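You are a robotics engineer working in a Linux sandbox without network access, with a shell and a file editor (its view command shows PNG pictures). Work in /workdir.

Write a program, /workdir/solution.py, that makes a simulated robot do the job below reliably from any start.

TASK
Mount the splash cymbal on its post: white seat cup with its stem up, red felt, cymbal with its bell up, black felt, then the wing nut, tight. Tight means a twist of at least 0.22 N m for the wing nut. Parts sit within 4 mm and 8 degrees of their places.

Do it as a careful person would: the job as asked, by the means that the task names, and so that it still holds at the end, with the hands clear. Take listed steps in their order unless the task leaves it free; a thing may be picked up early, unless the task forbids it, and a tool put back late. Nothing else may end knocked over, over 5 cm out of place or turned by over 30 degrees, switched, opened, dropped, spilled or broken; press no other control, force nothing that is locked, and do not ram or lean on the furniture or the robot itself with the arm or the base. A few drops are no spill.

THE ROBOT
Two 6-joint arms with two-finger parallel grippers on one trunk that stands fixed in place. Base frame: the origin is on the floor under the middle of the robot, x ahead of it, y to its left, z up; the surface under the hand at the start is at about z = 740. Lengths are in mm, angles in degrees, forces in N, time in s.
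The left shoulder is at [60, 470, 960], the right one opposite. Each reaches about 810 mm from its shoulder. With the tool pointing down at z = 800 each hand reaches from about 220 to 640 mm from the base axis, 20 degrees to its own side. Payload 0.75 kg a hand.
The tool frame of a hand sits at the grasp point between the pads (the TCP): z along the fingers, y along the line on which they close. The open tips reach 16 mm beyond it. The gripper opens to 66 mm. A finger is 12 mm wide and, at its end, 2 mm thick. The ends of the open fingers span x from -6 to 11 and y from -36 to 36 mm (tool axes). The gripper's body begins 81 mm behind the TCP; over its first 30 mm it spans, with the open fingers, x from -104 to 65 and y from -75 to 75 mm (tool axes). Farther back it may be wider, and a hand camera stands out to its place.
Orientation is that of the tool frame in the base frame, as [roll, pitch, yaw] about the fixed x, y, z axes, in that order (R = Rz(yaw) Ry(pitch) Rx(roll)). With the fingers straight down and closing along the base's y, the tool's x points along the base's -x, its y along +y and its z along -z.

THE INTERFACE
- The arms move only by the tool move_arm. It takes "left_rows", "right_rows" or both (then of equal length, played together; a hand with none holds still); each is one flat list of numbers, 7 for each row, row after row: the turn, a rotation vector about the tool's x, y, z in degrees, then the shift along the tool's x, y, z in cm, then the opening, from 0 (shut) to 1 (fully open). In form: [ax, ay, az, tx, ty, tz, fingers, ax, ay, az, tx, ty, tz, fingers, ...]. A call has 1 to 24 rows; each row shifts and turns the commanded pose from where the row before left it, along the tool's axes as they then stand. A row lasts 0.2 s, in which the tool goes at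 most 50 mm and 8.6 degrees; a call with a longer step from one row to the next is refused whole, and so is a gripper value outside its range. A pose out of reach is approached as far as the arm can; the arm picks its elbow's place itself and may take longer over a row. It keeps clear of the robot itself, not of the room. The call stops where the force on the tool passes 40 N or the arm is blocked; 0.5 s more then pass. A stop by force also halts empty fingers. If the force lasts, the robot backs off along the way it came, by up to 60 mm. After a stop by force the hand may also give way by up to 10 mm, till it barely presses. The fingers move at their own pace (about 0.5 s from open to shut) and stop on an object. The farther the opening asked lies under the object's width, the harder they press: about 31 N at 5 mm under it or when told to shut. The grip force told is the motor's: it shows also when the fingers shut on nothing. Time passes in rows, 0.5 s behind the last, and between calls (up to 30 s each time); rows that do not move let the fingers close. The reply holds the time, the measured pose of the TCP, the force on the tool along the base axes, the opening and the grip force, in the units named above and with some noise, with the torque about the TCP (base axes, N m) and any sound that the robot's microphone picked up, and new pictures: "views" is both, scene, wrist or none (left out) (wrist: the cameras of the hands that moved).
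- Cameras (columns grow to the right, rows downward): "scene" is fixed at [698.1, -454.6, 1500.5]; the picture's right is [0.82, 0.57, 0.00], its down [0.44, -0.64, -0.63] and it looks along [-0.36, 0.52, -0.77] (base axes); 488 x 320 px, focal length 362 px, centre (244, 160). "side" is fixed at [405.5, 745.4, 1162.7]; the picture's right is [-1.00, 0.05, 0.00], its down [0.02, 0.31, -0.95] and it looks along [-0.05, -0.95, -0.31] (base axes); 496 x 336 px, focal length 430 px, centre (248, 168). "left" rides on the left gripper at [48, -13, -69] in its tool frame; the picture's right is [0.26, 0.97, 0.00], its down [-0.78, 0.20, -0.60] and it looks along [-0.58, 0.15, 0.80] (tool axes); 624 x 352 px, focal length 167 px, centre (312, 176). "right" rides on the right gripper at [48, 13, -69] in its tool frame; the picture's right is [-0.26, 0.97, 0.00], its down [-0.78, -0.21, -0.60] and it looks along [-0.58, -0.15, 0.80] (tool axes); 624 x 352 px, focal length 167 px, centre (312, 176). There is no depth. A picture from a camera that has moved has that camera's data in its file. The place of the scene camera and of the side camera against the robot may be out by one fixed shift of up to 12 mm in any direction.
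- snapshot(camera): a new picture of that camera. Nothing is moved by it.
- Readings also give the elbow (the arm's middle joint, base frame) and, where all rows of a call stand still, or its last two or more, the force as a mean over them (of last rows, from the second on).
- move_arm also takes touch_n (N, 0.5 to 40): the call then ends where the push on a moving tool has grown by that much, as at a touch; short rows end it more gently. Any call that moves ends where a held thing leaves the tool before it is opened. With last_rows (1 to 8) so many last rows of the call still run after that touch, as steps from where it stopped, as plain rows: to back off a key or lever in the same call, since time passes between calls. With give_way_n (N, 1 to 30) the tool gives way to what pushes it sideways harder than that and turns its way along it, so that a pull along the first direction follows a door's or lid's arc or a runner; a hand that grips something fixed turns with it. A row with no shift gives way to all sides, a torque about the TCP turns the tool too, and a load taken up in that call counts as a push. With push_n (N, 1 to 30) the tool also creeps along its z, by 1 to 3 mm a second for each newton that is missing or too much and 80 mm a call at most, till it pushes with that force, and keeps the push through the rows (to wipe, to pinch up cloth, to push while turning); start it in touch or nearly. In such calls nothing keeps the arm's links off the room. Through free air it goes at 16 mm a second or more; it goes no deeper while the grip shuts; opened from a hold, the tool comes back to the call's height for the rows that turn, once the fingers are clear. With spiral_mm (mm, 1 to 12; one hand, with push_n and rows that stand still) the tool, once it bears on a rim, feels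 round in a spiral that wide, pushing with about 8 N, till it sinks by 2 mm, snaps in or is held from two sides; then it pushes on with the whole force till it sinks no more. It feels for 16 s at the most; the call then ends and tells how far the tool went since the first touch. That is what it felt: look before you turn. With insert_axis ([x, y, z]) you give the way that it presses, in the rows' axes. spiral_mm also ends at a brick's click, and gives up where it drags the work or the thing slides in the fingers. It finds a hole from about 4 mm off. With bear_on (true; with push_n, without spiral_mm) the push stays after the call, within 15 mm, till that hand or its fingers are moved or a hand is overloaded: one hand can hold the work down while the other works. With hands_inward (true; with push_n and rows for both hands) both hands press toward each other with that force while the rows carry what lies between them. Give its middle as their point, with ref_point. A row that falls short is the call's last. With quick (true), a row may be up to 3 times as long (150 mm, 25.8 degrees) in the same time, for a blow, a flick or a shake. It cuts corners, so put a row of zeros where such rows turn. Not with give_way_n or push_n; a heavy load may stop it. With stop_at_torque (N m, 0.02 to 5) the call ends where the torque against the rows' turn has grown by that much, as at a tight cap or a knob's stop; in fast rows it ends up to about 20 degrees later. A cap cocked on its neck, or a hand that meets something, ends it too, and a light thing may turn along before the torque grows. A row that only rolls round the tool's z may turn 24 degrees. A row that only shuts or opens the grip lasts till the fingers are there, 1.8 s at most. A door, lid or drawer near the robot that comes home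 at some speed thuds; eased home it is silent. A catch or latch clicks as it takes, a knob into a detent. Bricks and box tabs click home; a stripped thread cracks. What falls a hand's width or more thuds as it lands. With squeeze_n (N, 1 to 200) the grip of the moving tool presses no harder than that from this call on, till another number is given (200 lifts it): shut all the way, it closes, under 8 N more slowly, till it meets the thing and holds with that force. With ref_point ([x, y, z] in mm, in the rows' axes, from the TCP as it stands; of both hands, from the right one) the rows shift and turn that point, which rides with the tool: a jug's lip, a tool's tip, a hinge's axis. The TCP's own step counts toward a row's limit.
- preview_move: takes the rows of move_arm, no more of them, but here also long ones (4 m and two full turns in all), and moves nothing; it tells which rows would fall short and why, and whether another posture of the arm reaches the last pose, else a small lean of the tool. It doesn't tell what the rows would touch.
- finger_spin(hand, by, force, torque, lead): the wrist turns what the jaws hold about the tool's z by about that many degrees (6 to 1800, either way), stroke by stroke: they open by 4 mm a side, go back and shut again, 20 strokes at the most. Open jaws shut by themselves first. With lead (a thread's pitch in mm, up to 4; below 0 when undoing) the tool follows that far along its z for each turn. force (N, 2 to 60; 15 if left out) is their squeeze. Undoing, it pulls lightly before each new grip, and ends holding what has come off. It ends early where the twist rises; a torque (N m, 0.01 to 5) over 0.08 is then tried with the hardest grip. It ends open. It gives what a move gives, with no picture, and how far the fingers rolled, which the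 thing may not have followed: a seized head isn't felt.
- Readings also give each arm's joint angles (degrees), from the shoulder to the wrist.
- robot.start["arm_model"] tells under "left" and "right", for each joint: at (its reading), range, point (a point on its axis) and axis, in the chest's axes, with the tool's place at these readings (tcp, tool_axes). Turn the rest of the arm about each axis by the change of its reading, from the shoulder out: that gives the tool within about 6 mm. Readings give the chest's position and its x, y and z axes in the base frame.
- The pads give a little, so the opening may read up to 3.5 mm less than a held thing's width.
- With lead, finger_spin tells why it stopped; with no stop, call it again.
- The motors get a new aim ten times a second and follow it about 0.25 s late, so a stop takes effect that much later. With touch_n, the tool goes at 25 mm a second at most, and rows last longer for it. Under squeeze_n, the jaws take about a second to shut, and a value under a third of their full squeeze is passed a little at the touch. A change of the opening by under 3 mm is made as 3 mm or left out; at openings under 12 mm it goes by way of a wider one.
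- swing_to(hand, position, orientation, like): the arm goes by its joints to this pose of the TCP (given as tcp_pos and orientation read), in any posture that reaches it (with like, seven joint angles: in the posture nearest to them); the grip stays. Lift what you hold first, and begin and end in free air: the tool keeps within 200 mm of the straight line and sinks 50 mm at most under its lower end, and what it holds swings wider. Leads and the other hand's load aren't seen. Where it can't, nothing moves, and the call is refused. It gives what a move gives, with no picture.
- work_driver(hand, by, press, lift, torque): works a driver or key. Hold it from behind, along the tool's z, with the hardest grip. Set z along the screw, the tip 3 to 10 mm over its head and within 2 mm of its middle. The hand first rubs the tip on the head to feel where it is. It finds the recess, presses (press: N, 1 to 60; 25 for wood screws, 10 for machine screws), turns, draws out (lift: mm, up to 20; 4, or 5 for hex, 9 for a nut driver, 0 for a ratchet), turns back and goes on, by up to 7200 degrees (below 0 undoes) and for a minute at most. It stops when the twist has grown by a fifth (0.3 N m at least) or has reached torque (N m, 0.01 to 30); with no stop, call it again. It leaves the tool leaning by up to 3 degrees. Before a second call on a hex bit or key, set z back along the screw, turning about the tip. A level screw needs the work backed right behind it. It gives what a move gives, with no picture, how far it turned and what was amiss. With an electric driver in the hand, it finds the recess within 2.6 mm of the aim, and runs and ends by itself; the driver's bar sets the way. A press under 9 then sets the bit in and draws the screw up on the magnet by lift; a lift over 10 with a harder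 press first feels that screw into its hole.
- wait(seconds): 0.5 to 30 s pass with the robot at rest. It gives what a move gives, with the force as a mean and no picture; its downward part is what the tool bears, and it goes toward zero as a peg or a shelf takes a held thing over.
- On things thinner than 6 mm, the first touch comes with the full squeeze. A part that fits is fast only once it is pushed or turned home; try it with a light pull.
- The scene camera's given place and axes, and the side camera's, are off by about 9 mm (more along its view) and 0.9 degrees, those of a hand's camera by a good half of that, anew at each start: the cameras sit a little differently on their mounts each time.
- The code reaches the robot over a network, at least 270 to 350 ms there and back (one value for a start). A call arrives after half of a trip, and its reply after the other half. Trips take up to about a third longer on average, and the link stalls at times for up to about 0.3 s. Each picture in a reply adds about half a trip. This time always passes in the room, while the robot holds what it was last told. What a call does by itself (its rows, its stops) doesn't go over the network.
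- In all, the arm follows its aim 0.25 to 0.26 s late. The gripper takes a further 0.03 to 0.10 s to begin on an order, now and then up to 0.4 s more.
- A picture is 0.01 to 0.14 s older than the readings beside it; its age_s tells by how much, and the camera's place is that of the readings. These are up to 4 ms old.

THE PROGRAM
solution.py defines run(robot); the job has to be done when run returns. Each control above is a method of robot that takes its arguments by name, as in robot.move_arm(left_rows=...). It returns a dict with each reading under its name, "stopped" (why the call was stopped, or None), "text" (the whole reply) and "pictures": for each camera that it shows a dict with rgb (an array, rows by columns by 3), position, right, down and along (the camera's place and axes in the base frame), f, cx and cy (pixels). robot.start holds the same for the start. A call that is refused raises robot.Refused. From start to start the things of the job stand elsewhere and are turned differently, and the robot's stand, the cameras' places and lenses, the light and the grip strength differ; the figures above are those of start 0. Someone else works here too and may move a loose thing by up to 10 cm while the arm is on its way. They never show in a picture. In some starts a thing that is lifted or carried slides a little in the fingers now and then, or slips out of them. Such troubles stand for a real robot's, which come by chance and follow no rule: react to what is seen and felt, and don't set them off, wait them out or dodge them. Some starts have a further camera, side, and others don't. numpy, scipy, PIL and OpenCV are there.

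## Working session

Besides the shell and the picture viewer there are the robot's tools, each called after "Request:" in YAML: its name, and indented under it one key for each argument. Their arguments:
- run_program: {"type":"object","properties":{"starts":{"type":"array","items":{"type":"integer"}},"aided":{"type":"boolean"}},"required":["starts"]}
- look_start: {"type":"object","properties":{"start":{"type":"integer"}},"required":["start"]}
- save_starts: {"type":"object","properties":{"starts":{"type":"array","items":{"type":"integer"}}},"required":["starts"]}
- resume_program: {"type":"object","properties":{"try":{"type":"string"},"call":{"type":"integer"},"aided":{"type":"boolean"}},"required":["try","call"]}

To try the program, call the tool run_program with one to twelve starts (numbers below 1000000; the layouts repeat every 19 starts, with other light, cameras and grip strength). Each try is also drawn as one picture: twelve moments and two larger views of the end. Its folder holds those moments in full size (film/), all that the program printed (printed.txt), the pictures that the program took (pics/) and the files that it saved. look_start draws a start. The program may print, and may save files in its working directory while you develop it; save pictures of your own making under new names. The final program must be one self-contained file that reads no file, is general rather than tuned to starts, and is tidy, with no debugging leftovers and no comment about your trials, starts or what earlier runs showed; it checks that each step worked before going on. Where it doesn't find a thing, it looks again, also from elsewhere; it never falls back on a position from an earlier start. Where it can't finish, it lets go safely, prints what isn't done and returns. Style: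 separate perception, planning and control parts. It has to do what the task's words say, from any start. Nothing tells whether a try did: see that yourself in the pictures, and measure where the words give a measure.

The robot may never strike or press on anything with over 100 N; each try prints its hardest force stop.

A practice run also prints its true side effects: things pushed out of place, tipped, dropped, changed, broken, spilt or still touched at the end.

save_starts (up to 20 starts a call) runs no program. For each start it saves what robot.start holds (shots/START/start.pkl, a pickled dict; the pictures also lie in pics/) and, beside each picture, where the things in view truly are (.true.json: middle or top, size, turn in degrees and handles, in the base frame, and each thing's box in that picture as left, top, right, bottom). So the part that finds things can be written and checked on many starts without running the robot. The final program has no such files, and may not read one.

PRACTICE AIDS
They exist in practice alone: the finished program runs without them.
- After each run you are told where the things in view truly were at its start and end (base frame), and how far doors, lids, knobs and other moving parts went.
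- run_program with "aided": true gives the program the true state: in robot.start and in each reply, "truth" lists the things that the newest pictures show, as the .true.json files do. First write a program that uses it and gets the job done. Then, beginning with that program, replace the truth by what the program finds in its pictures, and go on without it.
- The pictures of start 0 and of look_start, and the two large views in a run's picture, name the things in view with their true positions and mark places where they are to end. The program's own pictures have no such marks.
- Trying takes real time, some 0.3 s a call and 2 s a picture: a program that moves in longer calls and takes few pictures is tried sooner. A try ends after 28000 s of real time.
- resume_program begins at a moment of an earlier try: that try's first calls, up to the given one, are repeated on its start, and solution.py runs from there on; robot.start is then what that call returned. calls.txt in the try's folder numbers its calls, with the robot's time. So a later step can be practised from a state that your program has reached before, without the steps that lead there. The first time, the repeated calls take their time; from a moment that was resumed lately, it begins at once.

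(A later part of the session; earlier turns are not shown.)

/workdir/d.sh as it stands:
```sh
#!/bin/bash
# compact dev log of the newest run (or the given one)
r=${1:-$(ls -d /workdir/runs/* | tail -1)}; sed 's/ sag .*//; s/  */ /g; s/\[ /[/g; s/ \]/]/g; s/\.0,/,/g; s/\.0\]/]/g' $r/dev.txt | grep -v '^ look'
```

```bash
cd /workdir; ./d.sh | sed 's/ aim-q.*//; s/ M \[[^]]*\]//'
```

```text
left [49.22 -14.87 -66.] 0.9891304347826086
right [47.13 10.34 -67.8] 0.9456521739130435
tilt 31
#29 t43.2 down r p [472.26 -31.77 758.89] miss [-0.12 0.15 0.29 -0.37 -0.37 -0.17] F [-2.8 -2.5 1.9] op 62.0
#30 t45.0 grip r p [473.06 -31.45 758.81] miss [-0.23 -0.11 0.34 0.43 -0.04 -0.25] F [-2. -2.4 1.5] op 37.2
#31 t46.6 lift r p [471.89 -33.48 794.37] F [1. 0.6 -2.9] op 37.6
 held seat cup [-0.5 0.63 -0. 1.48 1.46 0.09] 0.94 at [476.19 -29.83 776.26] axis [0.63 1.52 57.28] seat cup: c[475, -31, 792] yaw -168.0 tilt 1 z[776, 809]
 held seat cup [0.15 -0.13 -0. 0.3 0.13 -0.12] 0.96 at [510.85 50.44 872.09] axis [-0.58 -0.32 57.3] seat cup: c[510, 49, 888] yaw -166.0 tilt 1 z[871, 904]
#37 t55.5 near r p [506.27 46.67 881.1] F [-4.3 -5.2 -0.4] op 36.8
 w [0.82 1.57 122.32]
#38 t56.9 down r p [506.24 46.32 876.31] F [1.1 2.2 2.1] op 36.8
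 w [0.84 1.18 117.53]
 # 39 move_arm None ['the right tool went since the first touch: [-0.4, -0.5, -0.4]']
#40 t82.0 spiral r p [506.15 46.31 829.47] F [-0.5 -0.3 -1.7] op 36.8
 w [0.99 1.38 70.81]
#41 t83.3 open r p [506.05 46.5 829.45] F [-1.2 -2.4 -1.3] op 60.0
seat cup: c[510, 49, 826] yaw -166.0 tilt 0 z[810, 842]
seat cup: c[510, 49, 826] yaw -166.0 tilt 0 z[810, 842]
tilt 31
#52 t99.1 down r p [434.92 -124.49 761.55] miss [0.43 -0.26 -0.09 0.82 1.19 1.18] F [1. 0.3 1.1] op 63.2
#53 t103.9 grip r p [433.71 -124.68 759.64] miss [0.04 -0.19 0.26 -0.38 1. -0.72] F [-2. -0.3 0.7] op 0.0
#54 t105.6 lift r p [434.33 -124.19 800.26] F [1. 1.1 -2.6] op 0.0
 held red felt [0. 0. 0. 0. 0. 0.] 0.0 at [435.56 -123.14 778.92] axis [0.14 0.37 57.3] red felt: c[401, -190, 746] yaw 44.0 tilt 0 z[740, 752]
tilt 31
#65 t121.0 down r p [396.96 -192.9 759.98] miss [0.2 -0.43 0.17 -0.21 0.15 -0.38] F [-2. -1. 2.3] op 62.8
#66 t124.0 grip r p [398.27 -190.79 760.59] miss [0.38 -0.55 0.12 1.1 2.26 0.23] F [-1.5 -2.3 3.] op 33.6
#67 t125.7 lift r p [400.06 -190.05 802.93] F [2. 2.3 -2.8] op 33.6
 held red felt [-0.12 -1.27 -0. 1.15 0. -2.01] 0.76 at [403.99 -187.53 780.95] axis [-2.28 -0.51 57.25] red felt: c[402, -188, 788] yaw 43.0 tilt 1 z[782, 795]
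 held red felt [0.77 0.94 -0. -0.01 0.33 -0.24] 0.76 at [509.08 49.94 862.83] axis [1.34 -0.47 57.28] red felt: c[507, 47, 871] yaw 53.0 tilt 2 z[864, 877]
#73 t134.9 near r p [507.3 46.38 878.21] F [7. 7. 0.6] op 33.6
 w [0.59 -0.93 115.87]
#74 t136.3 down r p [507.12 47.14 865.81] F [0.1 -0.4 2.7] op 33.6
 w [0.44 -0.24 103.46]
#75 t137.6 down r p [506.93 48.78 860.57] F [4.7 5.9 2.3] op 33.6
 w [0.22 1.68 98.26]
#76 t140.4 down r p [507.59 47.99 839.38] F [-1.9 -1. 3.6] op 32.4
 w [0.97 0.81 77.07]
#77 t141.6 open r p [506.39 46.39 834.66] F [-2.3 -2.9 0.7] op 59.6
red felt: c[510, 49, 824] yaw 48.0 tilt 0 z[818, 830]
red felt: c[510, 49, 824] yaw 48.0 tilt 0 z[818, 830]
#88 t157.5 pre l p [389.2 342.38 791.98] miss [0.37 0.08 -0.01 0.68 0.67 -1.76] F [-2.1 -0.7 2.3] op 32.0
#90 t160.7 in l p [390.17 298.45 795.06] miss [0.42 -0.82 -0.18 1.63 -0.3 1.83] F [2.8 0. -3.8] op 32.0
cymbal: c[386, 237, 794] yaw -105.0 tilt 0 z[784, 804]
#92 t163.5 grip l p [390.96 297.46 797.61] F [2.4 0.4 -0.5] op 13.6
cymbal: c[387, 237, 795] yaw -105.0 tilt 5 z[779, 812]
#94 t168.2 lift l p [388.61 298.88 809.88] F [-2.8 -0.7 2.9] op 2.0
cymbal: c[385, 238, 798] yaw -105.0 tilt 15 z[765, 832]
#96 t170.3 grip l p [389.22 299.08 810.88] F [-3.2 -1.6 3.] op 1.2
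cymbal: c[386, 238, 799] yaw -105.0 tilt 16 z[764, 834]
#98 t174.7 lift l p [388.03 299.88 899.35] F [3.1 -0.3 -3.6] op 1.2
cymbal: c[384, 239, 894] yaw -105.0 tilt 10 z[869, 920]
[3.45 17.6 58.37]
cymbal: c[509, 51, 856] yaw -84.0 tilt 11 z[829, 883]
[3.75 16.21 58.59] [-0.64 -0.98 124.83]
#105 t184.5 down l p [491.67 109.22 857.53] F [-2.8 1. 1.] op 1.2
 w [-1.15 -0.97 119.99]
cymbal: c[509, 50, 851] yaw -83.0 tilt 11 z[824, 878]
#108 t187.2 down l p [493.39 110.07 845.25] F [-3.2 0.5 1.5] op 1.2
 w [0.9 -0.02 107.91]
cymbal: c[511, 51, 839] yaw -83.0 tilt 10 z[813, 865]
#111 t189.7 down l p [492.29 110.39 836.76] F [-4.1 1.7 1.9] op 1.2
 w [-0.09 0.33 99.16]
cymbal: c[509, 51, 831] yaw -83.0 tilt 11 z[804, 857]
#114 t192.1 down l p [492.05 109.83 831.65] F [-3.5 1.3 1.7] op 1.2
 w [-0.54 -0.29 94.17]
cymbal: c[509, 50, 825] yaw -83.0 tilt 10 z[799, 852]
#117 t194.6 open l p [492.37 109.49 832.41] F [-2.3 1.3 1.9] op 48.4
cymbal: c[509, 49, 822] yaw -83.0 tilt 0 z[812, 832]
cymbal: c[509, 49, 822] yaw -83.0 tilt 0 z[812, 832]
tilt 31
#131 t217.9 down r p [513.53 -151.05 760.1] miss [-0.06 0.14 -0.06 -0.85 -0.54 -0.26] F [-3.1 -2.6 2.2] op 62.4
#132 t221.7 grip r p [515.12 -150.76 760.29] miss [0.24 -0.01 0.04 0.74 -0.25 -0.07] F [-1.7 -1.5 1.9] op 32.4
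#133 t223.5 lift r p [515.6 -151.51 799.82] F [3.2 1.9 -2.6] op 32.8
 held black felt [1.11 0.06 -0. 2. 0.91 -1.73] 0.62 at [520.89 -147.4 777.79] axis [-0.02 -1.34 57.28] black felt: c[518, -149, 785] yaw -64.0 tilt 0 z[779, 791]
 held black felt [0.27 -0.96 0. 0.78 0.37 -0.63] 0.58 at [508.99 49.47 866.06] axis [-0.33 0.07 57.3] black felt: c[506, 46, 874] yaw -53.0 tilt 2 z[868, 881]
#139 t232.3 near r p [503.87 45.62 881.8] F [-5.8 -5.8 0.5] op 32.8
 w [-0.88 0.14 119.11]
#140 t234.2 down r p [505.54 45.41 869.91] F [1.4 1.2 3.3] op 32.8
 w [0.93 0.08 107.29]
#141 t236.0 down r p [506.66 46.77 865.75] F [2.9 3.1 4.9] op 32.8
 w [2.25 1.58 103.21]
#142 t237.6 open r p [506.85 46.48 865.35] F [3.6 3.2 0.6] op 59.6
black felt: c[510, 49, 838] yaw -60.0 tilt 0 z[832, 844]
black felt: c[510, 49, 838] yaw -60.0 tilt 0 z[832, 844]
#153 t253.7 down r p [364.92 -41.24 757.35] miss [0.07 -0.18 0.02 0.5 -0.02 -0.33] F [-3.8 -2.4 1.4] op 63.6
#154 t255.4 grip r p [365.51 -39.82 757.23] F [-3.2 -2.1 1.4] op 45.6
wing nut: c[359, -24, 750] yaw 28.0 tilt 91 z[740, 761]
wing nut: c[358, -27, 899] yaw 32.0 tilt 89 z[888, 910]
wing nut: c[402, -61, 773] yaw -170.0 tilt 9 z[756, 789]
#161 t269.8 set r p [401.97 -64.23 772.7] miss [0.54 -0.02 0.08 0.92 1.71 1.47] F [-2.8 -2.5 2.8] op 45.6
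wing nut: c[403, -60, 754] yaw -170.0 tilt 9 z[738, 771]
wing nut: c[405, -61, 753] yaw -169.0 tilt 0 z[740, 765]
wing nut: c[405, -61, 753] yaw -169.0 tilt 0 z[740, 765]
#172 t287.0 down r p [400.47 -61.96 760.67] miss [-0.07 0.06 -0.33 -0.65 -0.21 -0.62] F [-2.1 -2.9 1.7] op 44.8
#173 t288.2 grip r p [400.54 -60.67 760.87] F [-1.9 -3.2 2.2] op 20.0
wing nut: c[405, -59, 753] yaw -169.0 tilt 0 z[740, 766]
wing nut: c[405, -61, 911] yaw -169.0 tilt 1 z[898, 924] [404.98 -60.71 898.87]
wing nut: c[510, 48, 878] yaw -131.0 tilt 1 z[865, 891] [0.25 -1.84 125.45]
#180 t298.4 near r p [506.81 47.31 877.28] F [6.9 7.3 -0.6] op 20.0
 w [-0.3 0.45 117.1]
#181 t299.9 touch r p [507.17 46.84 875.32] F [4.2 5.4 0.6] op 20.0
 w [0.16 -0. 115.16]
wing nut: c[510, 49, 867] yaw -131.0 tilt 0 z[854, 880]
 # 183 move_arm None ['the right tool went since the first touch: [-0.5, -0.1, -0.6]']
#184 t319.3 spiral r p [506.45 47.33 872.27] F [2.7 2.2 0.7] op 20.0
 w [0.31 1.31 112.42]
wing nut: c[510, 50, 865] yaw -131.0 tilt 0 z[852, 878]
wing nut: c[510, 50, 864] yaw -131.0 tilt 0 z[851, 877]
#191 t328.2 fork r p [504.79 44.28 868.28] miss [-0.34 0.24 -0.06 -0.53 -0.58 -3.48] F [0.5 0.7 -0.6] op 65.6
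wing nut: c[510, 50, 864] yaw -131.0 tilt 0 z[851, 877]
stroke 0 #194 t333.6 tip [-2.78 4.47 125.49] q7 164.2 lag 0.61 F [-0.7 0.8 -0.4] Mtool -0.06 Mrod 0.05 op 28.0
wing nut: c[510, 50, 864] yaw 105.0 tilt 0 z[851, 877]
 start #200 t341.6 tip [-1.03 -0.68 113.64] q7 -40.3 lag 0.08 F [-4.9 -6.6 0.] Mtool 0.01 Mrod -0.02 op 28.0
 # 201 move_arm stopped in row 13 (right hand): the torque grew by the amount asked; the commanded pose is now the measured one []
stroke 1 #201 t345.4 tip [-13.13 14.52 115.57] q7 129.6 lag -0.18 F [4.3 5.3 3.3] Mtool -0.04 Mrod -0.13 op 28.0
wing nut: c[510, 50, 864] yaw 49.0 tilt 0 z[851, 876]
tight #204 t348.2 tip [-11.24 14.69 120.05] q7 133.8 lag -0.30 F [1. 1.1 1.8] Mtool 0.02 Mrod -0.04 op 27.6
tight #205 t349.5 tip [-12.41 15.21 118.92] q7 137.3 lag 0.18 F [-4.2 -4.2 -1.] Mtool -0.01 Mrod 0.12 op 28.0
tight #206 t350.9 tip [-11.79 15.57 120.07] q7 141.3 lag 0.14 F [-2.1 -2. -0.6] Mtool 0.01 Mrod 0.05 op 28.0
tight #207 t352.1 tip [-11.14 16.26 126.41] q7 145.5 lag -0.02 F [-4.5 -6.9 -0.9] Mtool -0.02 Mrod 0.18 op 28.0
wing nut: c[510, 50, 864] yaw 49.0 tilt 0 z[851, 876]
tight #209 t353.9 tip [-11.81 16.73 120.84] q7 149.2 lag 0.31 F [2. 3. 0.9] Mtool -0.08 Mrod -0.00 op 28.0
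tight #210 t355.4 tip [-11.28 17.95 120.82] q7 153.3 lag 0.15 F [1.7 3.6 1.7] Mtool -0.07 Mrod -0.03 op 28.0
tight #211 t356.8 tip [-11.7 17.55 123.] q7 157.4 lag 0.04 F [2.7 3.3 5.1] Mtool -0.05 Mrod -0.07 op 28.0
tight #212 t358.1 tip [-11.91 17.47 123.81] q7 161.3 lag 0.19 F [-2.7 -3.2 1.7] Mtool -0.09 Mrod 0.14 op 28.0
wing nut: c[510, 50, 864] yaw 49.0 tilt 0 z[851, 876]
tight #214 t359.8 tip [-11.7 17.4 124.33] q7 165.2 lag 0.25 F [1.2 3.1 3.1] Mtool -0.03 Mrod -0.04 op 28.0
tight #222 t370.7 tip [-0.83 -1.34 112.5] q7 -11.5 lag 0.29 F [5.8 6.8 -0.8] Mtool -0.02 Mrod 0.02 op 28.0
tight #223 t372.0 tip [-1.06 -1.46 112.57] q7 -7.6 lag 0.36 F [2.5 4. 0.] Mtool -0.03 Mrod 0.02 op 28.0
tight #224 t373.3 tip [-1.07 -1.4 112.25] q7 -3.5 lag 0.33 F [3.1 3.9 -0.6] Mtool 0.00 Mrod -0.00 op 28.0
wing nut: c[510, 50, 864] yaw 34.0 tilt 0 z[851, 876]
tight #226 t375.2 tip [0.02 -0.46 120.2] q7 0.5 lag 0.28 F [-0.8 -1.5 -0.7] Mtool -0.05 Mrod 0.03 op 28.0
tight #227 t376.5 tip [0.2 -0.38 118.19] q7 4.4 lag 0.43 F [5.2 5.3 0.7] Mtool -0.04 Mrod 0.05 op 28.0
tight #228 t377.8 tip [-0.44 -0.66 117.44] q7 8.4 lag 0.36 F [5.2 5. -0.7] Mtool -0.03 Mrod 0.04 op 28.0
tight #229 t379.0 tip [0.5 -0.68 119.55] q7 12.8 lag -0.02 F [4.1 3.7 0.] Mtool -0.02 Mrod 0.01 op 28.0
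wing nut: c[510, 50, 864] yaw 34.0 tilt 0 z[851, 876]
tight #231 t380.8 tip [0.8 -0.91 119.25] q7 16.9 lag -0.08 F [3.9 3.2 0.7] Mtool 0.03 Mrod 0.00 op 28.0
tight #232 t382.1 tip [0.58 -0.6 119.15] q7 20.5 lag 0.34 F [5.4 4.7 0.1] Mtool -0.04 Mrod 0.04 op 28.0
tight #233 t383.4 tip [0.67 -0.77 119.82] q7 24.8 lag 0.03 F [1.9 3. -1.6] Mtool -0.01 Mrod 0.02 op 28.0
tight #234 t385.0 tip [1.19 -0.99 120.45] q7 29.2 lag -0.39 F [-2.5 -2.5 -1.2] Mtool -0.02 Mrod -0.01 op 28.0
wing nut: c[510, 50, 864] yaw 34.0 tilt 0 z[851, 876]
tight #236 t386.8 tip [0.93 -0.57 121.81] q7 32.6 lag 0.18 F [4.1 4.9 -0.5] Mtool -0.00 Mrod 0.01 op 28.0
tight #237 t388.2 tip [0.28 -0.39 122.48] q7 36.7 lag 0.14 F [-1.5 -1.1 -0.5] Mtool -0.01 Mrod 0.01 op 28.0
tight #238 t389.5 tip [1.21 -0.83 122.8] q7 40.7 lag 0.11 F [2.3 2.3 -0.6] Mtool 0.01 Mrod -0.01 op 28.0
tight #239 t390.8 tip [0.43 -1.19 120.93] q7 44.7 lag 0.11 F [3.3 3. 0.7] Mtool -0.01 Mrod 0.02 op 28.0
wing nut: c[510, 50, 864] yaw 34.0 tilt 0 z[851, 876]
tight #241 t392.5 tip [1.36 -1.41 119.96] q7 49.0 lag -0.25 F [1.4 2.6 0.5] Mtool 0.02 Mrod -0.02 op 28.0
tight #242 t393.8 tip [-0.08 -1.54 117.67] q7 52.7 lag 0.12 F [3.3 3.8 0.] Mtool -0.02 Mrod 0.03 op 28.0
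tight #243 t395.0 tip [-0.43 -1.32 119.15] q7 56.5 lag 0.25 F [-2. -2.3 -1.5] Mtool -0.01 Mrod -0.02 op 28.0
tight #244 t396.3 tip [0.82 -1.54 119.69] q7 60.5 lag 0.25 F [3.3 3. 0.] Mtool 0.01 Mrod 0.00 op 28.0
wing nut: c[510, 50, 864] yaw 34.0 tilt 0 z[851, 876]
tight #246 t398.1 tip [0.78 -1.02 121.57] q7 64.6 lag 0.15 F [4.6 4.7 0.3] Mtool 0.02 Mrod 0.01 op 28.0
tight #247 t399.3 tip [1.15 -1.42 124.05] q7 68.6 lag 0.17 F [2.8 2.2 0.9] Mtool -0.04 Mrod 0.03 op 28.0
tight #248 t400.6 tip [1.1 -1.84 122.23] q7 72.3 lag 0.53 F [3.4 2.4 -0.9] Mtool -0.05 Mrod 0.03 op 28.0
tight #249 t401.9 tip [0.87 -1.98 123.9] q7 76.4 lag 0.35 F [1.8 -0.2 -0.7] Mtool -0.06 Mrod 0.07 op 28.0
wing nut: c[510, 50, 864] yaw 27.0 tilt 0 z[851, 876]
tight #251 t403.6 tip [0.82 -1.65 122.2] q7 80.5 lag 0.34 F [1.2 2.6 -1.4] Mtool -0.03 Mrod 0.02 op 28.0
tight #252 t404.8 tip [-0.79 -1.6 119.43] q7 84.5 lag 0.33 F [-2.4 -3.5 -3.3] Mtool -0.03 Mrod -0.01 op 28.0
tight #253 t406.1 tip [0.19 -1.43 120.05] q7 88.5 lag 0.28 F [5.7 5.5 1.3] Mtool -0.04 Mrod 0.06 op 28.0
tight #254 t407.4 tip [0.27 -1.77 123.01] q7 92.3 lag 0.48 F [-3.8 -5.1 -2.2] Mtool -0.03 Mrod 0.03 op 28.0
wing nut: c[510, 50, 863] yaw 9.0 tilt 0 z[851, 876]
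tight #256 t409.1 tip [0.68 -1.62 122.97] q7 96.6 lag 0.19 F [0.3 0.7 -1.3] Mtool -0.02 Mrod 0.05 op 28.0
tight #257 t410.4 tip [-0.65 -1.72 121.2] q7 100.3 lag 0.47 F [1.7 3.5 3.2] Mtool -0.07 Mrod 0.06 op 28.0
tight #258 t411.6 tip [-0.97 -1.38 121.03] q7 104.3 lag 0.52 F [-0.4 0. 2.] Mtool -0.06 Mrod 0.01 op 28.0
tight #259 t412.9 tip [0.26 -1.02 126.76] q7 108.5 lag 0.26 F [-0.9 -1.3 0.1] Mtool -0.02 Mrod 0.04 op 28.0
wing nut: c[510, 50, 863] yaw -11.0 tilt 0 z[851, 876]
seat cup: c[510, 50, 826] yaw -169.0 tilt 0 z[810, 842]
red felt: c[510, 49, 824] yaw 48.0 tilt 0 z[818, 830]
cymbal: c[509, 49, 822] yaw -83.0 tilt 0 z[812, 832]
black felt: c[510, 50, 838] yaw -62.0 tilt 0 z[832, 844]
wing nut: c[510, 50, 863] yaw -11.0 tilt 0 z[851, 876]
```

```bash
cd /workdir; ls; ls src dev runs; wc -l src/*.py dev/*.py; cat mk.sh d.sh
```

```text
d.sh
dev
mk.sh
pics
postpos.py
posts.json
runs
shots
solution.py
src
start0
survey.py
v
dev:
cal1.py
cal2.py
cal3.py
e1.py
e10.py
e2.py
e3.py
e4.py
e5.py
e6.py
e7.py
e8.py
e9.py
fing.py
fit.py
fr.py
fr2.py
harness.py
ld.py
lib.py
m1.py
m2.py
m3.py
prim.py
pv.py
t1.py
view.py

runs:
002_start0
003_start0
003_start10
003_start6
004_start10
005_start5
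006_start0
007_start0
008_start0
009_start10
010_start10
011_start10
012_start10
013_start10
014_start29

src:
a_geometry.py
b_perception.py
d_control.py
  155 src/a_geometry.py
  380 src/b_perception.py
  125 src/d_control.py
   80 dev/cal1.py
   44 dev/cal2.py
   47 dev/cal3.py
   20 dev/e1.py
   38 dev/e10.py
   28 dev/e2.py
   15 dev/e3.py
   26 dev/e4.py
   35 dev/e5.py
   35 dev/e6.py
   42 dev/e7.py
   19 dev/e8.py
   26 dev/e9.py
   66 dev/fing.py
   46 dev/fit.py
   20 dev/fr.py
   16 dev/fr2.py
   62 dev/harness.py
   14 dev/ld.py
   69 dev/lib.py
   17 dev/m1.py
   12 dev/m2.py
   27 dev/m3.py
  115 dev/prim.py
   18 dev/pv.py
   33 dev/t1.py
   17 dev/view.py
 1647 total
#!/bin/bash
# usage: mk.sh experiment-file
cd /workdir; cat src/[a-d]*.py dev/harness.py "$@" > solution.py; python -m py_compile solution.py && rm -rf __pycache__
#!/bin/bash
# compact dev log of the newest run (or the given one)
r=${1:-$(ls -d /workdir/runs/* | tail -1)}; sed 's/ sag .*//; s/  */ /g; s/\[ /[/g; s/ \]/]/g; s/\.0,/,/g; s/\.0\]/]/g' $r/dev.txt | grep -v '^ look'
```

```bash
cd /workdir; cat src/a_geometry.py src/d_control.py
```

```text
"""Mount a splash cymbal on its post: seat cup, red felt, cymbal, black felt, wing nut.

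Parts of this file, in order: geometry, perception, planning, control, the job.
Lengths are in mm and angles in degrees; a pose is a 4 x 4 matrix.
"""
from dataclasses import dataclass
from itertools import product

import cv2
import numpy as np
from scipy.spatial.transform import Rotation

# ======================================================================================
# Geometry
# ======================================================================================

X, Y, Z = np.eye(3)
SIDES = ("left", "right")
TABLE = 740.0
FULL_OPENING = 66.0


def norm(v):
    return np.linalg.norm(v, axis=-1)


def unit(v):
    v = np.asarray(v, float)
    return v / (norm(v)[..., None] + 1e-12)


def wrap(angle, period=360.0):
    return (angle + period / 2) % period - period / 2


def rot(vector):
    return cv2.Rodrigues(np.radians(np.asarray(vector, float)))[0]


def rotvec(R):
    return Rotation.from_matrix(R).as_rotvec(degrees=True)


def pose(R=np.eye(3), p=(0, 0, 0)):
    T = np.eye(4)
    T[:3, :3], T[:3, 3] = R, p
    return T


def shift(p):
    return pose(p=p)


def inv(T):
    return pose(T[:3, :3].T, -T[:3, :3].T @ T[:3, 3])


def apply(T, points):
    return np.asarray(points, float) @ T[:3, :3].T + T[:3, 3]


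def turn_about(point, vector):
    R = rot(vector)
    return pose(R, point - R @ point)


def nudge(T, step):
    """T turned about its own origin by step[:3] and shifted by step[3:], in the outer axes."""
    return pose(rot(step[:3]) @ T[:3, :3], T[:3, 3] + step[3:])


def gap(T, goal):
    """The step that nudges T to goal."""
    return np.r_[rotvec(goal[:3, :3] @ T[:3, :3].T), goal[:3, 3] - T[:3, 3]]


def heading_of(v):
    return np.degrees(np.arctan2(v[1], v[0]))


def direction(heading):
    return rot(Z * heading) @ X


def angle_between(a, b):
    return np.degrees(np.arccos(np.clip(unit(a) @ unit(b), -1, 1)))


def hand_axes(heading, tilt=0.0, roll=0.0):
    """Fingers down, then raised by tilt toward heading, then rolled about themselves."""
    return rot(Z * heading) @ rot(-Y * tilt) @ np.diag([-1.0, 1.0, -1.0]) @ rot(Z * roll)


class Kinematics:
    """One arm: waist, shoulder, elbow and a spherical wrist, as the robot's model gives them."""

    JOINTS = [0, 1, 3, 4, 5, 6]

    def __init__(self, model, chest):
        pick = lambda key: np.array(model[key], float)[self.JOINTS]
        self.at, self.range = pick("at"), pick("range")
        self.points, self.axes = pick("point") + chest, unit(pick("axis"))
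        R = Rotation.from_matrix(np.transpose(model["tool_axes"])).as_matrix()
        self.tool = pose(R, np.add(model["tcp"], chest))
        self.shoulder, elbow, wrist = self.points[[1, 2, 4]]
        self.upper, self.fore = norm(elbow - self.shoulder), norm(wrist - elbow)
        self.wrist_in_tool = apply(inv(self.tool), wrist)
        pitch = np.cross(Z, wrist - self.shoulder)
        self.signs = np.sign((self.axes * [Z, pitch, pitch, wrist - elbow, pitch, R[:, 2]]).sum(1))
        self.zero = self.at - self.signs * self._angles(self.tool, np.sign(self.at[4]))

    def chain(self, q):
        """The tool's pose, and a point and the direction of each joint's axis."""
        T, points, axes = np.eye(4), [], []
        for point, axis, turn in zip(self.points, self.axes, q - self.at):
            points.append(apply(T, point))
            axes.append(T[:3, :3] @ axis)
            T = T @ turn_about(point, axis * turn)
        return T @ self.tool, np.array(points), np.array(axes)

    def forward(self, q):
        return self.chain(q)[0]

    def jacobian(self, q):
        """The tool's step (as in nudge) for one degree of each joint."""
        T, points, axes = self.chain(q)
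        return np.vstack([axes.T, np.radians(np.cross(axes, T[:3, 3] - points)).T])

    def slack(self, T):
        """How much farther the wrist could go from the shoulder."""
        return self.upper + self.fore - norm(apply(T, self.wrist_in_tool) - self.shoulder)

    def _angles(self, T, bend):
        w = apply(T, self.wrist_in_tool) - self.shoulder
        a, b, d = self.upper, self.fore, min(norm(w), self.upper + self.fore)
        rise = np.arctan2(w[2], norm(w[:2]))
        upper = np.degrees(rise + np.arccos(np.clip((a * a + d * d - b * b) / (2 * a * d), -1, 1)))
        fore = np.degrees(rise - np.arccos(np.clip((b * b + d * d - a * a) / (2 * b * d), -1, 1)))
        M = (rot(Z * heading_of(w)) @ rot(-Y * fore)).T @ np.c_[T[:3, 2], T[:3, 1], -T[:3, 0]]
        roll = np.arctan2(bend * M[1, 0], -bend * M[2, 0])
        pitch = bend * np.arccos(np.clip(M[0, 0], -1, 1))
        spin = np.arctan2(bend * M[0, 1], bend * M[0, 2])
        return np.r_[heading_of(w), -upper, upper - fore, np.degrees([roll, pitch, spin])]

    def inverse(self, T, near):
        """The joint angles for T that lie nearest to near; they may exceed the joints' range."""
        options = [near + wrap(self.zero + self.signs * self._angles(T, bend) - near) for bend in (1, -1)]
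        return min(options, key=lambda q: abs(q - near).sum())

    def postures(self, T):
        return [wrap(self.zero + self.signs * self._angles(T, bend)) for bend in (1, -1)]

    def leeway(self, q):
        """How far the joints are from their ends."""
        return min((q - self.range[:, 0]).min(), (self.range[:, 1] - q).min())


# ======================================================================================
# Control
# ======================================================================================

class Arm:
    """Moves one arm. Goals are true poses of the fingers; the joints' sag and friction are allowed for."""

    FRICTION = np.array([0.13, 1.15, 0.35, 0.2, 0.25, 0.25])

    def __init__(self, robot, side, world):
        self.robot, self.side, self.world = robot, side, world
        self.kinematics = world.kinematics[side]
        self._note(robot.start)
        self.camera_as_read = inv(self.read) @ Picture(robot.start["pictures"][side]).pose
        self.sag = np.array([0, 1.4, 0.3, 0, 0, 0])
        self.aim = self.q - self.sag
        self.fingers = 1.0

    def _note(self, reply):
        value = lambda key: np.array(reply[f"{self.side}_{key}"], float)
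        self.read = pose(Rotation.from_euler("xyz", value("orientation"), degrees=True).as_matrix(), value("tcp_pos"))
        self.q = self.kinematics.inverse(self.read, value("joint angles")[Kinematics.JOINTS])
        self.opening = float(value("opening"))
        self.force, self.torque = value("contact_force"), value("ft_torque")
        self.stopped = reply.get("stopped")

    @property
    def pose(self):
        return self.world.true_pose(self.side, self.read, self.q)

    def joints_for(self, goal, near=None):
        return self.world.reading_for(self.side, goal, self.q if near is None else near)[0]

    def _send(self, rows, **options):
        """Play rows of turn and shift; False if the robot stopped them."""
        for first in range(0, len(rows), 24):
            flat = [float(x) for row in rows[first:first + 24] for x in (*row, self.fingers)]
            self._note(self.robot.move_arm(**{f"{self.side}_rows": flat}, views="none", **options))
            if self.stopped:
                self.aim = self.q.copy()
                return False
        return True

    def _play(self, aims, **options):
        """Command these joint angles one after another."""
        rows, last = [], self.kinematics.forward(self.aim)
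        for aim in aims:
            T = self.kinematics.forward(aim)
            turn, move = rotvec(last[:3, :3].T @ T[:3, :3]), apply(inv(last), T[:3, 3])
            count = int(max(norm(move) / 48, norm(turn) / 8.4)) + 1
            rows += [np.r_[turn / count, rot(-turn * i / count) @ move / count / 10] for i in range(count)]
            last = T
        self.aim = aims[-1]
        return self._send(rows, **options)

    def _command(self, aim):
        T, self.aim = self.kinematics.forward(aim), aim
        self._note(self.robot.swing_to(
            hand=self.side, position=T[:3, 3].tolist(), like=np.insert(aim, 2, 0).tolist(),
            orientation=Rotation.from_matrix(T[:3, :3]).as_euler("xyz", degrees=True).tolist()))

    def _learn_sag(self, travel):
        surprise = self.q - self.aim - self.sag + self.FRICTION * np.sign(travel)
        self.sag += 0.5 * (abs(travel) > 0.5) * np.clip(surprise, -0.5, 0.5)

    def relax(self):
        """Stay here and press on nothing."""
        self._command(self.q - self.sag)

    def swing(self, q):
        """Go to the joint angles q, straight in the joints."""
        travel = q - self.q
        self._command(q - self.sag + self.FRICTION * np.tanh(travel / 0.1))
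        self._learn_sag(travel)

    def follow(self, poses, free=True, **options):
        """Pass through the poses, a row for each; free means that nothing will be touched."""
        path = [self.q]
        for T in poses:
            path.append(self.joints_for(T, path[-1]))
        slack, aims = np.clip(self.aim + self.sag - self.q, -self.FRICTION, self.FRICTION), []
        for before, q in zip(path, path[1:]):
            slack = np.clip(slack + self.FRICTION * (q - before) / 0.06, -self.FRICTION, self.FRICTION)
            aims.append(q - self.sag + slack)
        arrived = self._play(aims, **options)
        if arrived and free:
            self._learn_sag((abs(slack) == self.FRICTION) * np.sign(slack) * abs(path[-1] - path[0]))
        return arrived

    def line(self, goal, pace=12.0, **options):
        """Go straight to the goal, by about pace mm a row."""
        start, step = self.pose, gap(self.pose, goal)
        count = int(max(norm(step[3:]), 3 * norm(step[:3])) / pace) + 1
        return self.follow([nudge(start, step * (i + 1) / count) for i in range(count)], **options)

    def settle(self, goal, tolerance=1.0, tries=3):
        for _ in range(tries):
            if norm(gap(self.pose, goal)[3:]) < tolerance:
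                break
            self.line(goal)

    def seek(self, push, width):
        """Press down and feel round for a hole."""
        self._send([np.zeros(6)] * 4, push_n=push, spiral_mm=width, insert_axis=(-self.pose[2, :3]).tolist())
        self.relax()

    def roll(self, angle, pace=24.0, **options):
        """Turn the last joint alone, clockwise as seen along the fingers."""
        count = int(np.ceil(abs(angle) / pace))
        self.aim = self.aim + self.kinematics.signs * [0, 0, 0, 0, 0, angle]
        return self._send([[0, 0, angle / count, 0, 0, 0]] * count, **options)

    def grip(self, opening, **options):
        self.fingers = float(np.clip(opening / FULL_OPENING, 0, 1))
        self._send([np.zeros(6)], **options)
        return self.opening

    def photograph(self):
        """A picture from the hand; the readings are brought up to date with it."""
        picture = Picture(self.robot.snapshot(camera=self.side)["pictures"][self.side])
        self.read = picture.pose @ inv(self.camera_as_read)
        self.q = self.kinematics.inverse(self.read, self.q)
        return picture
```

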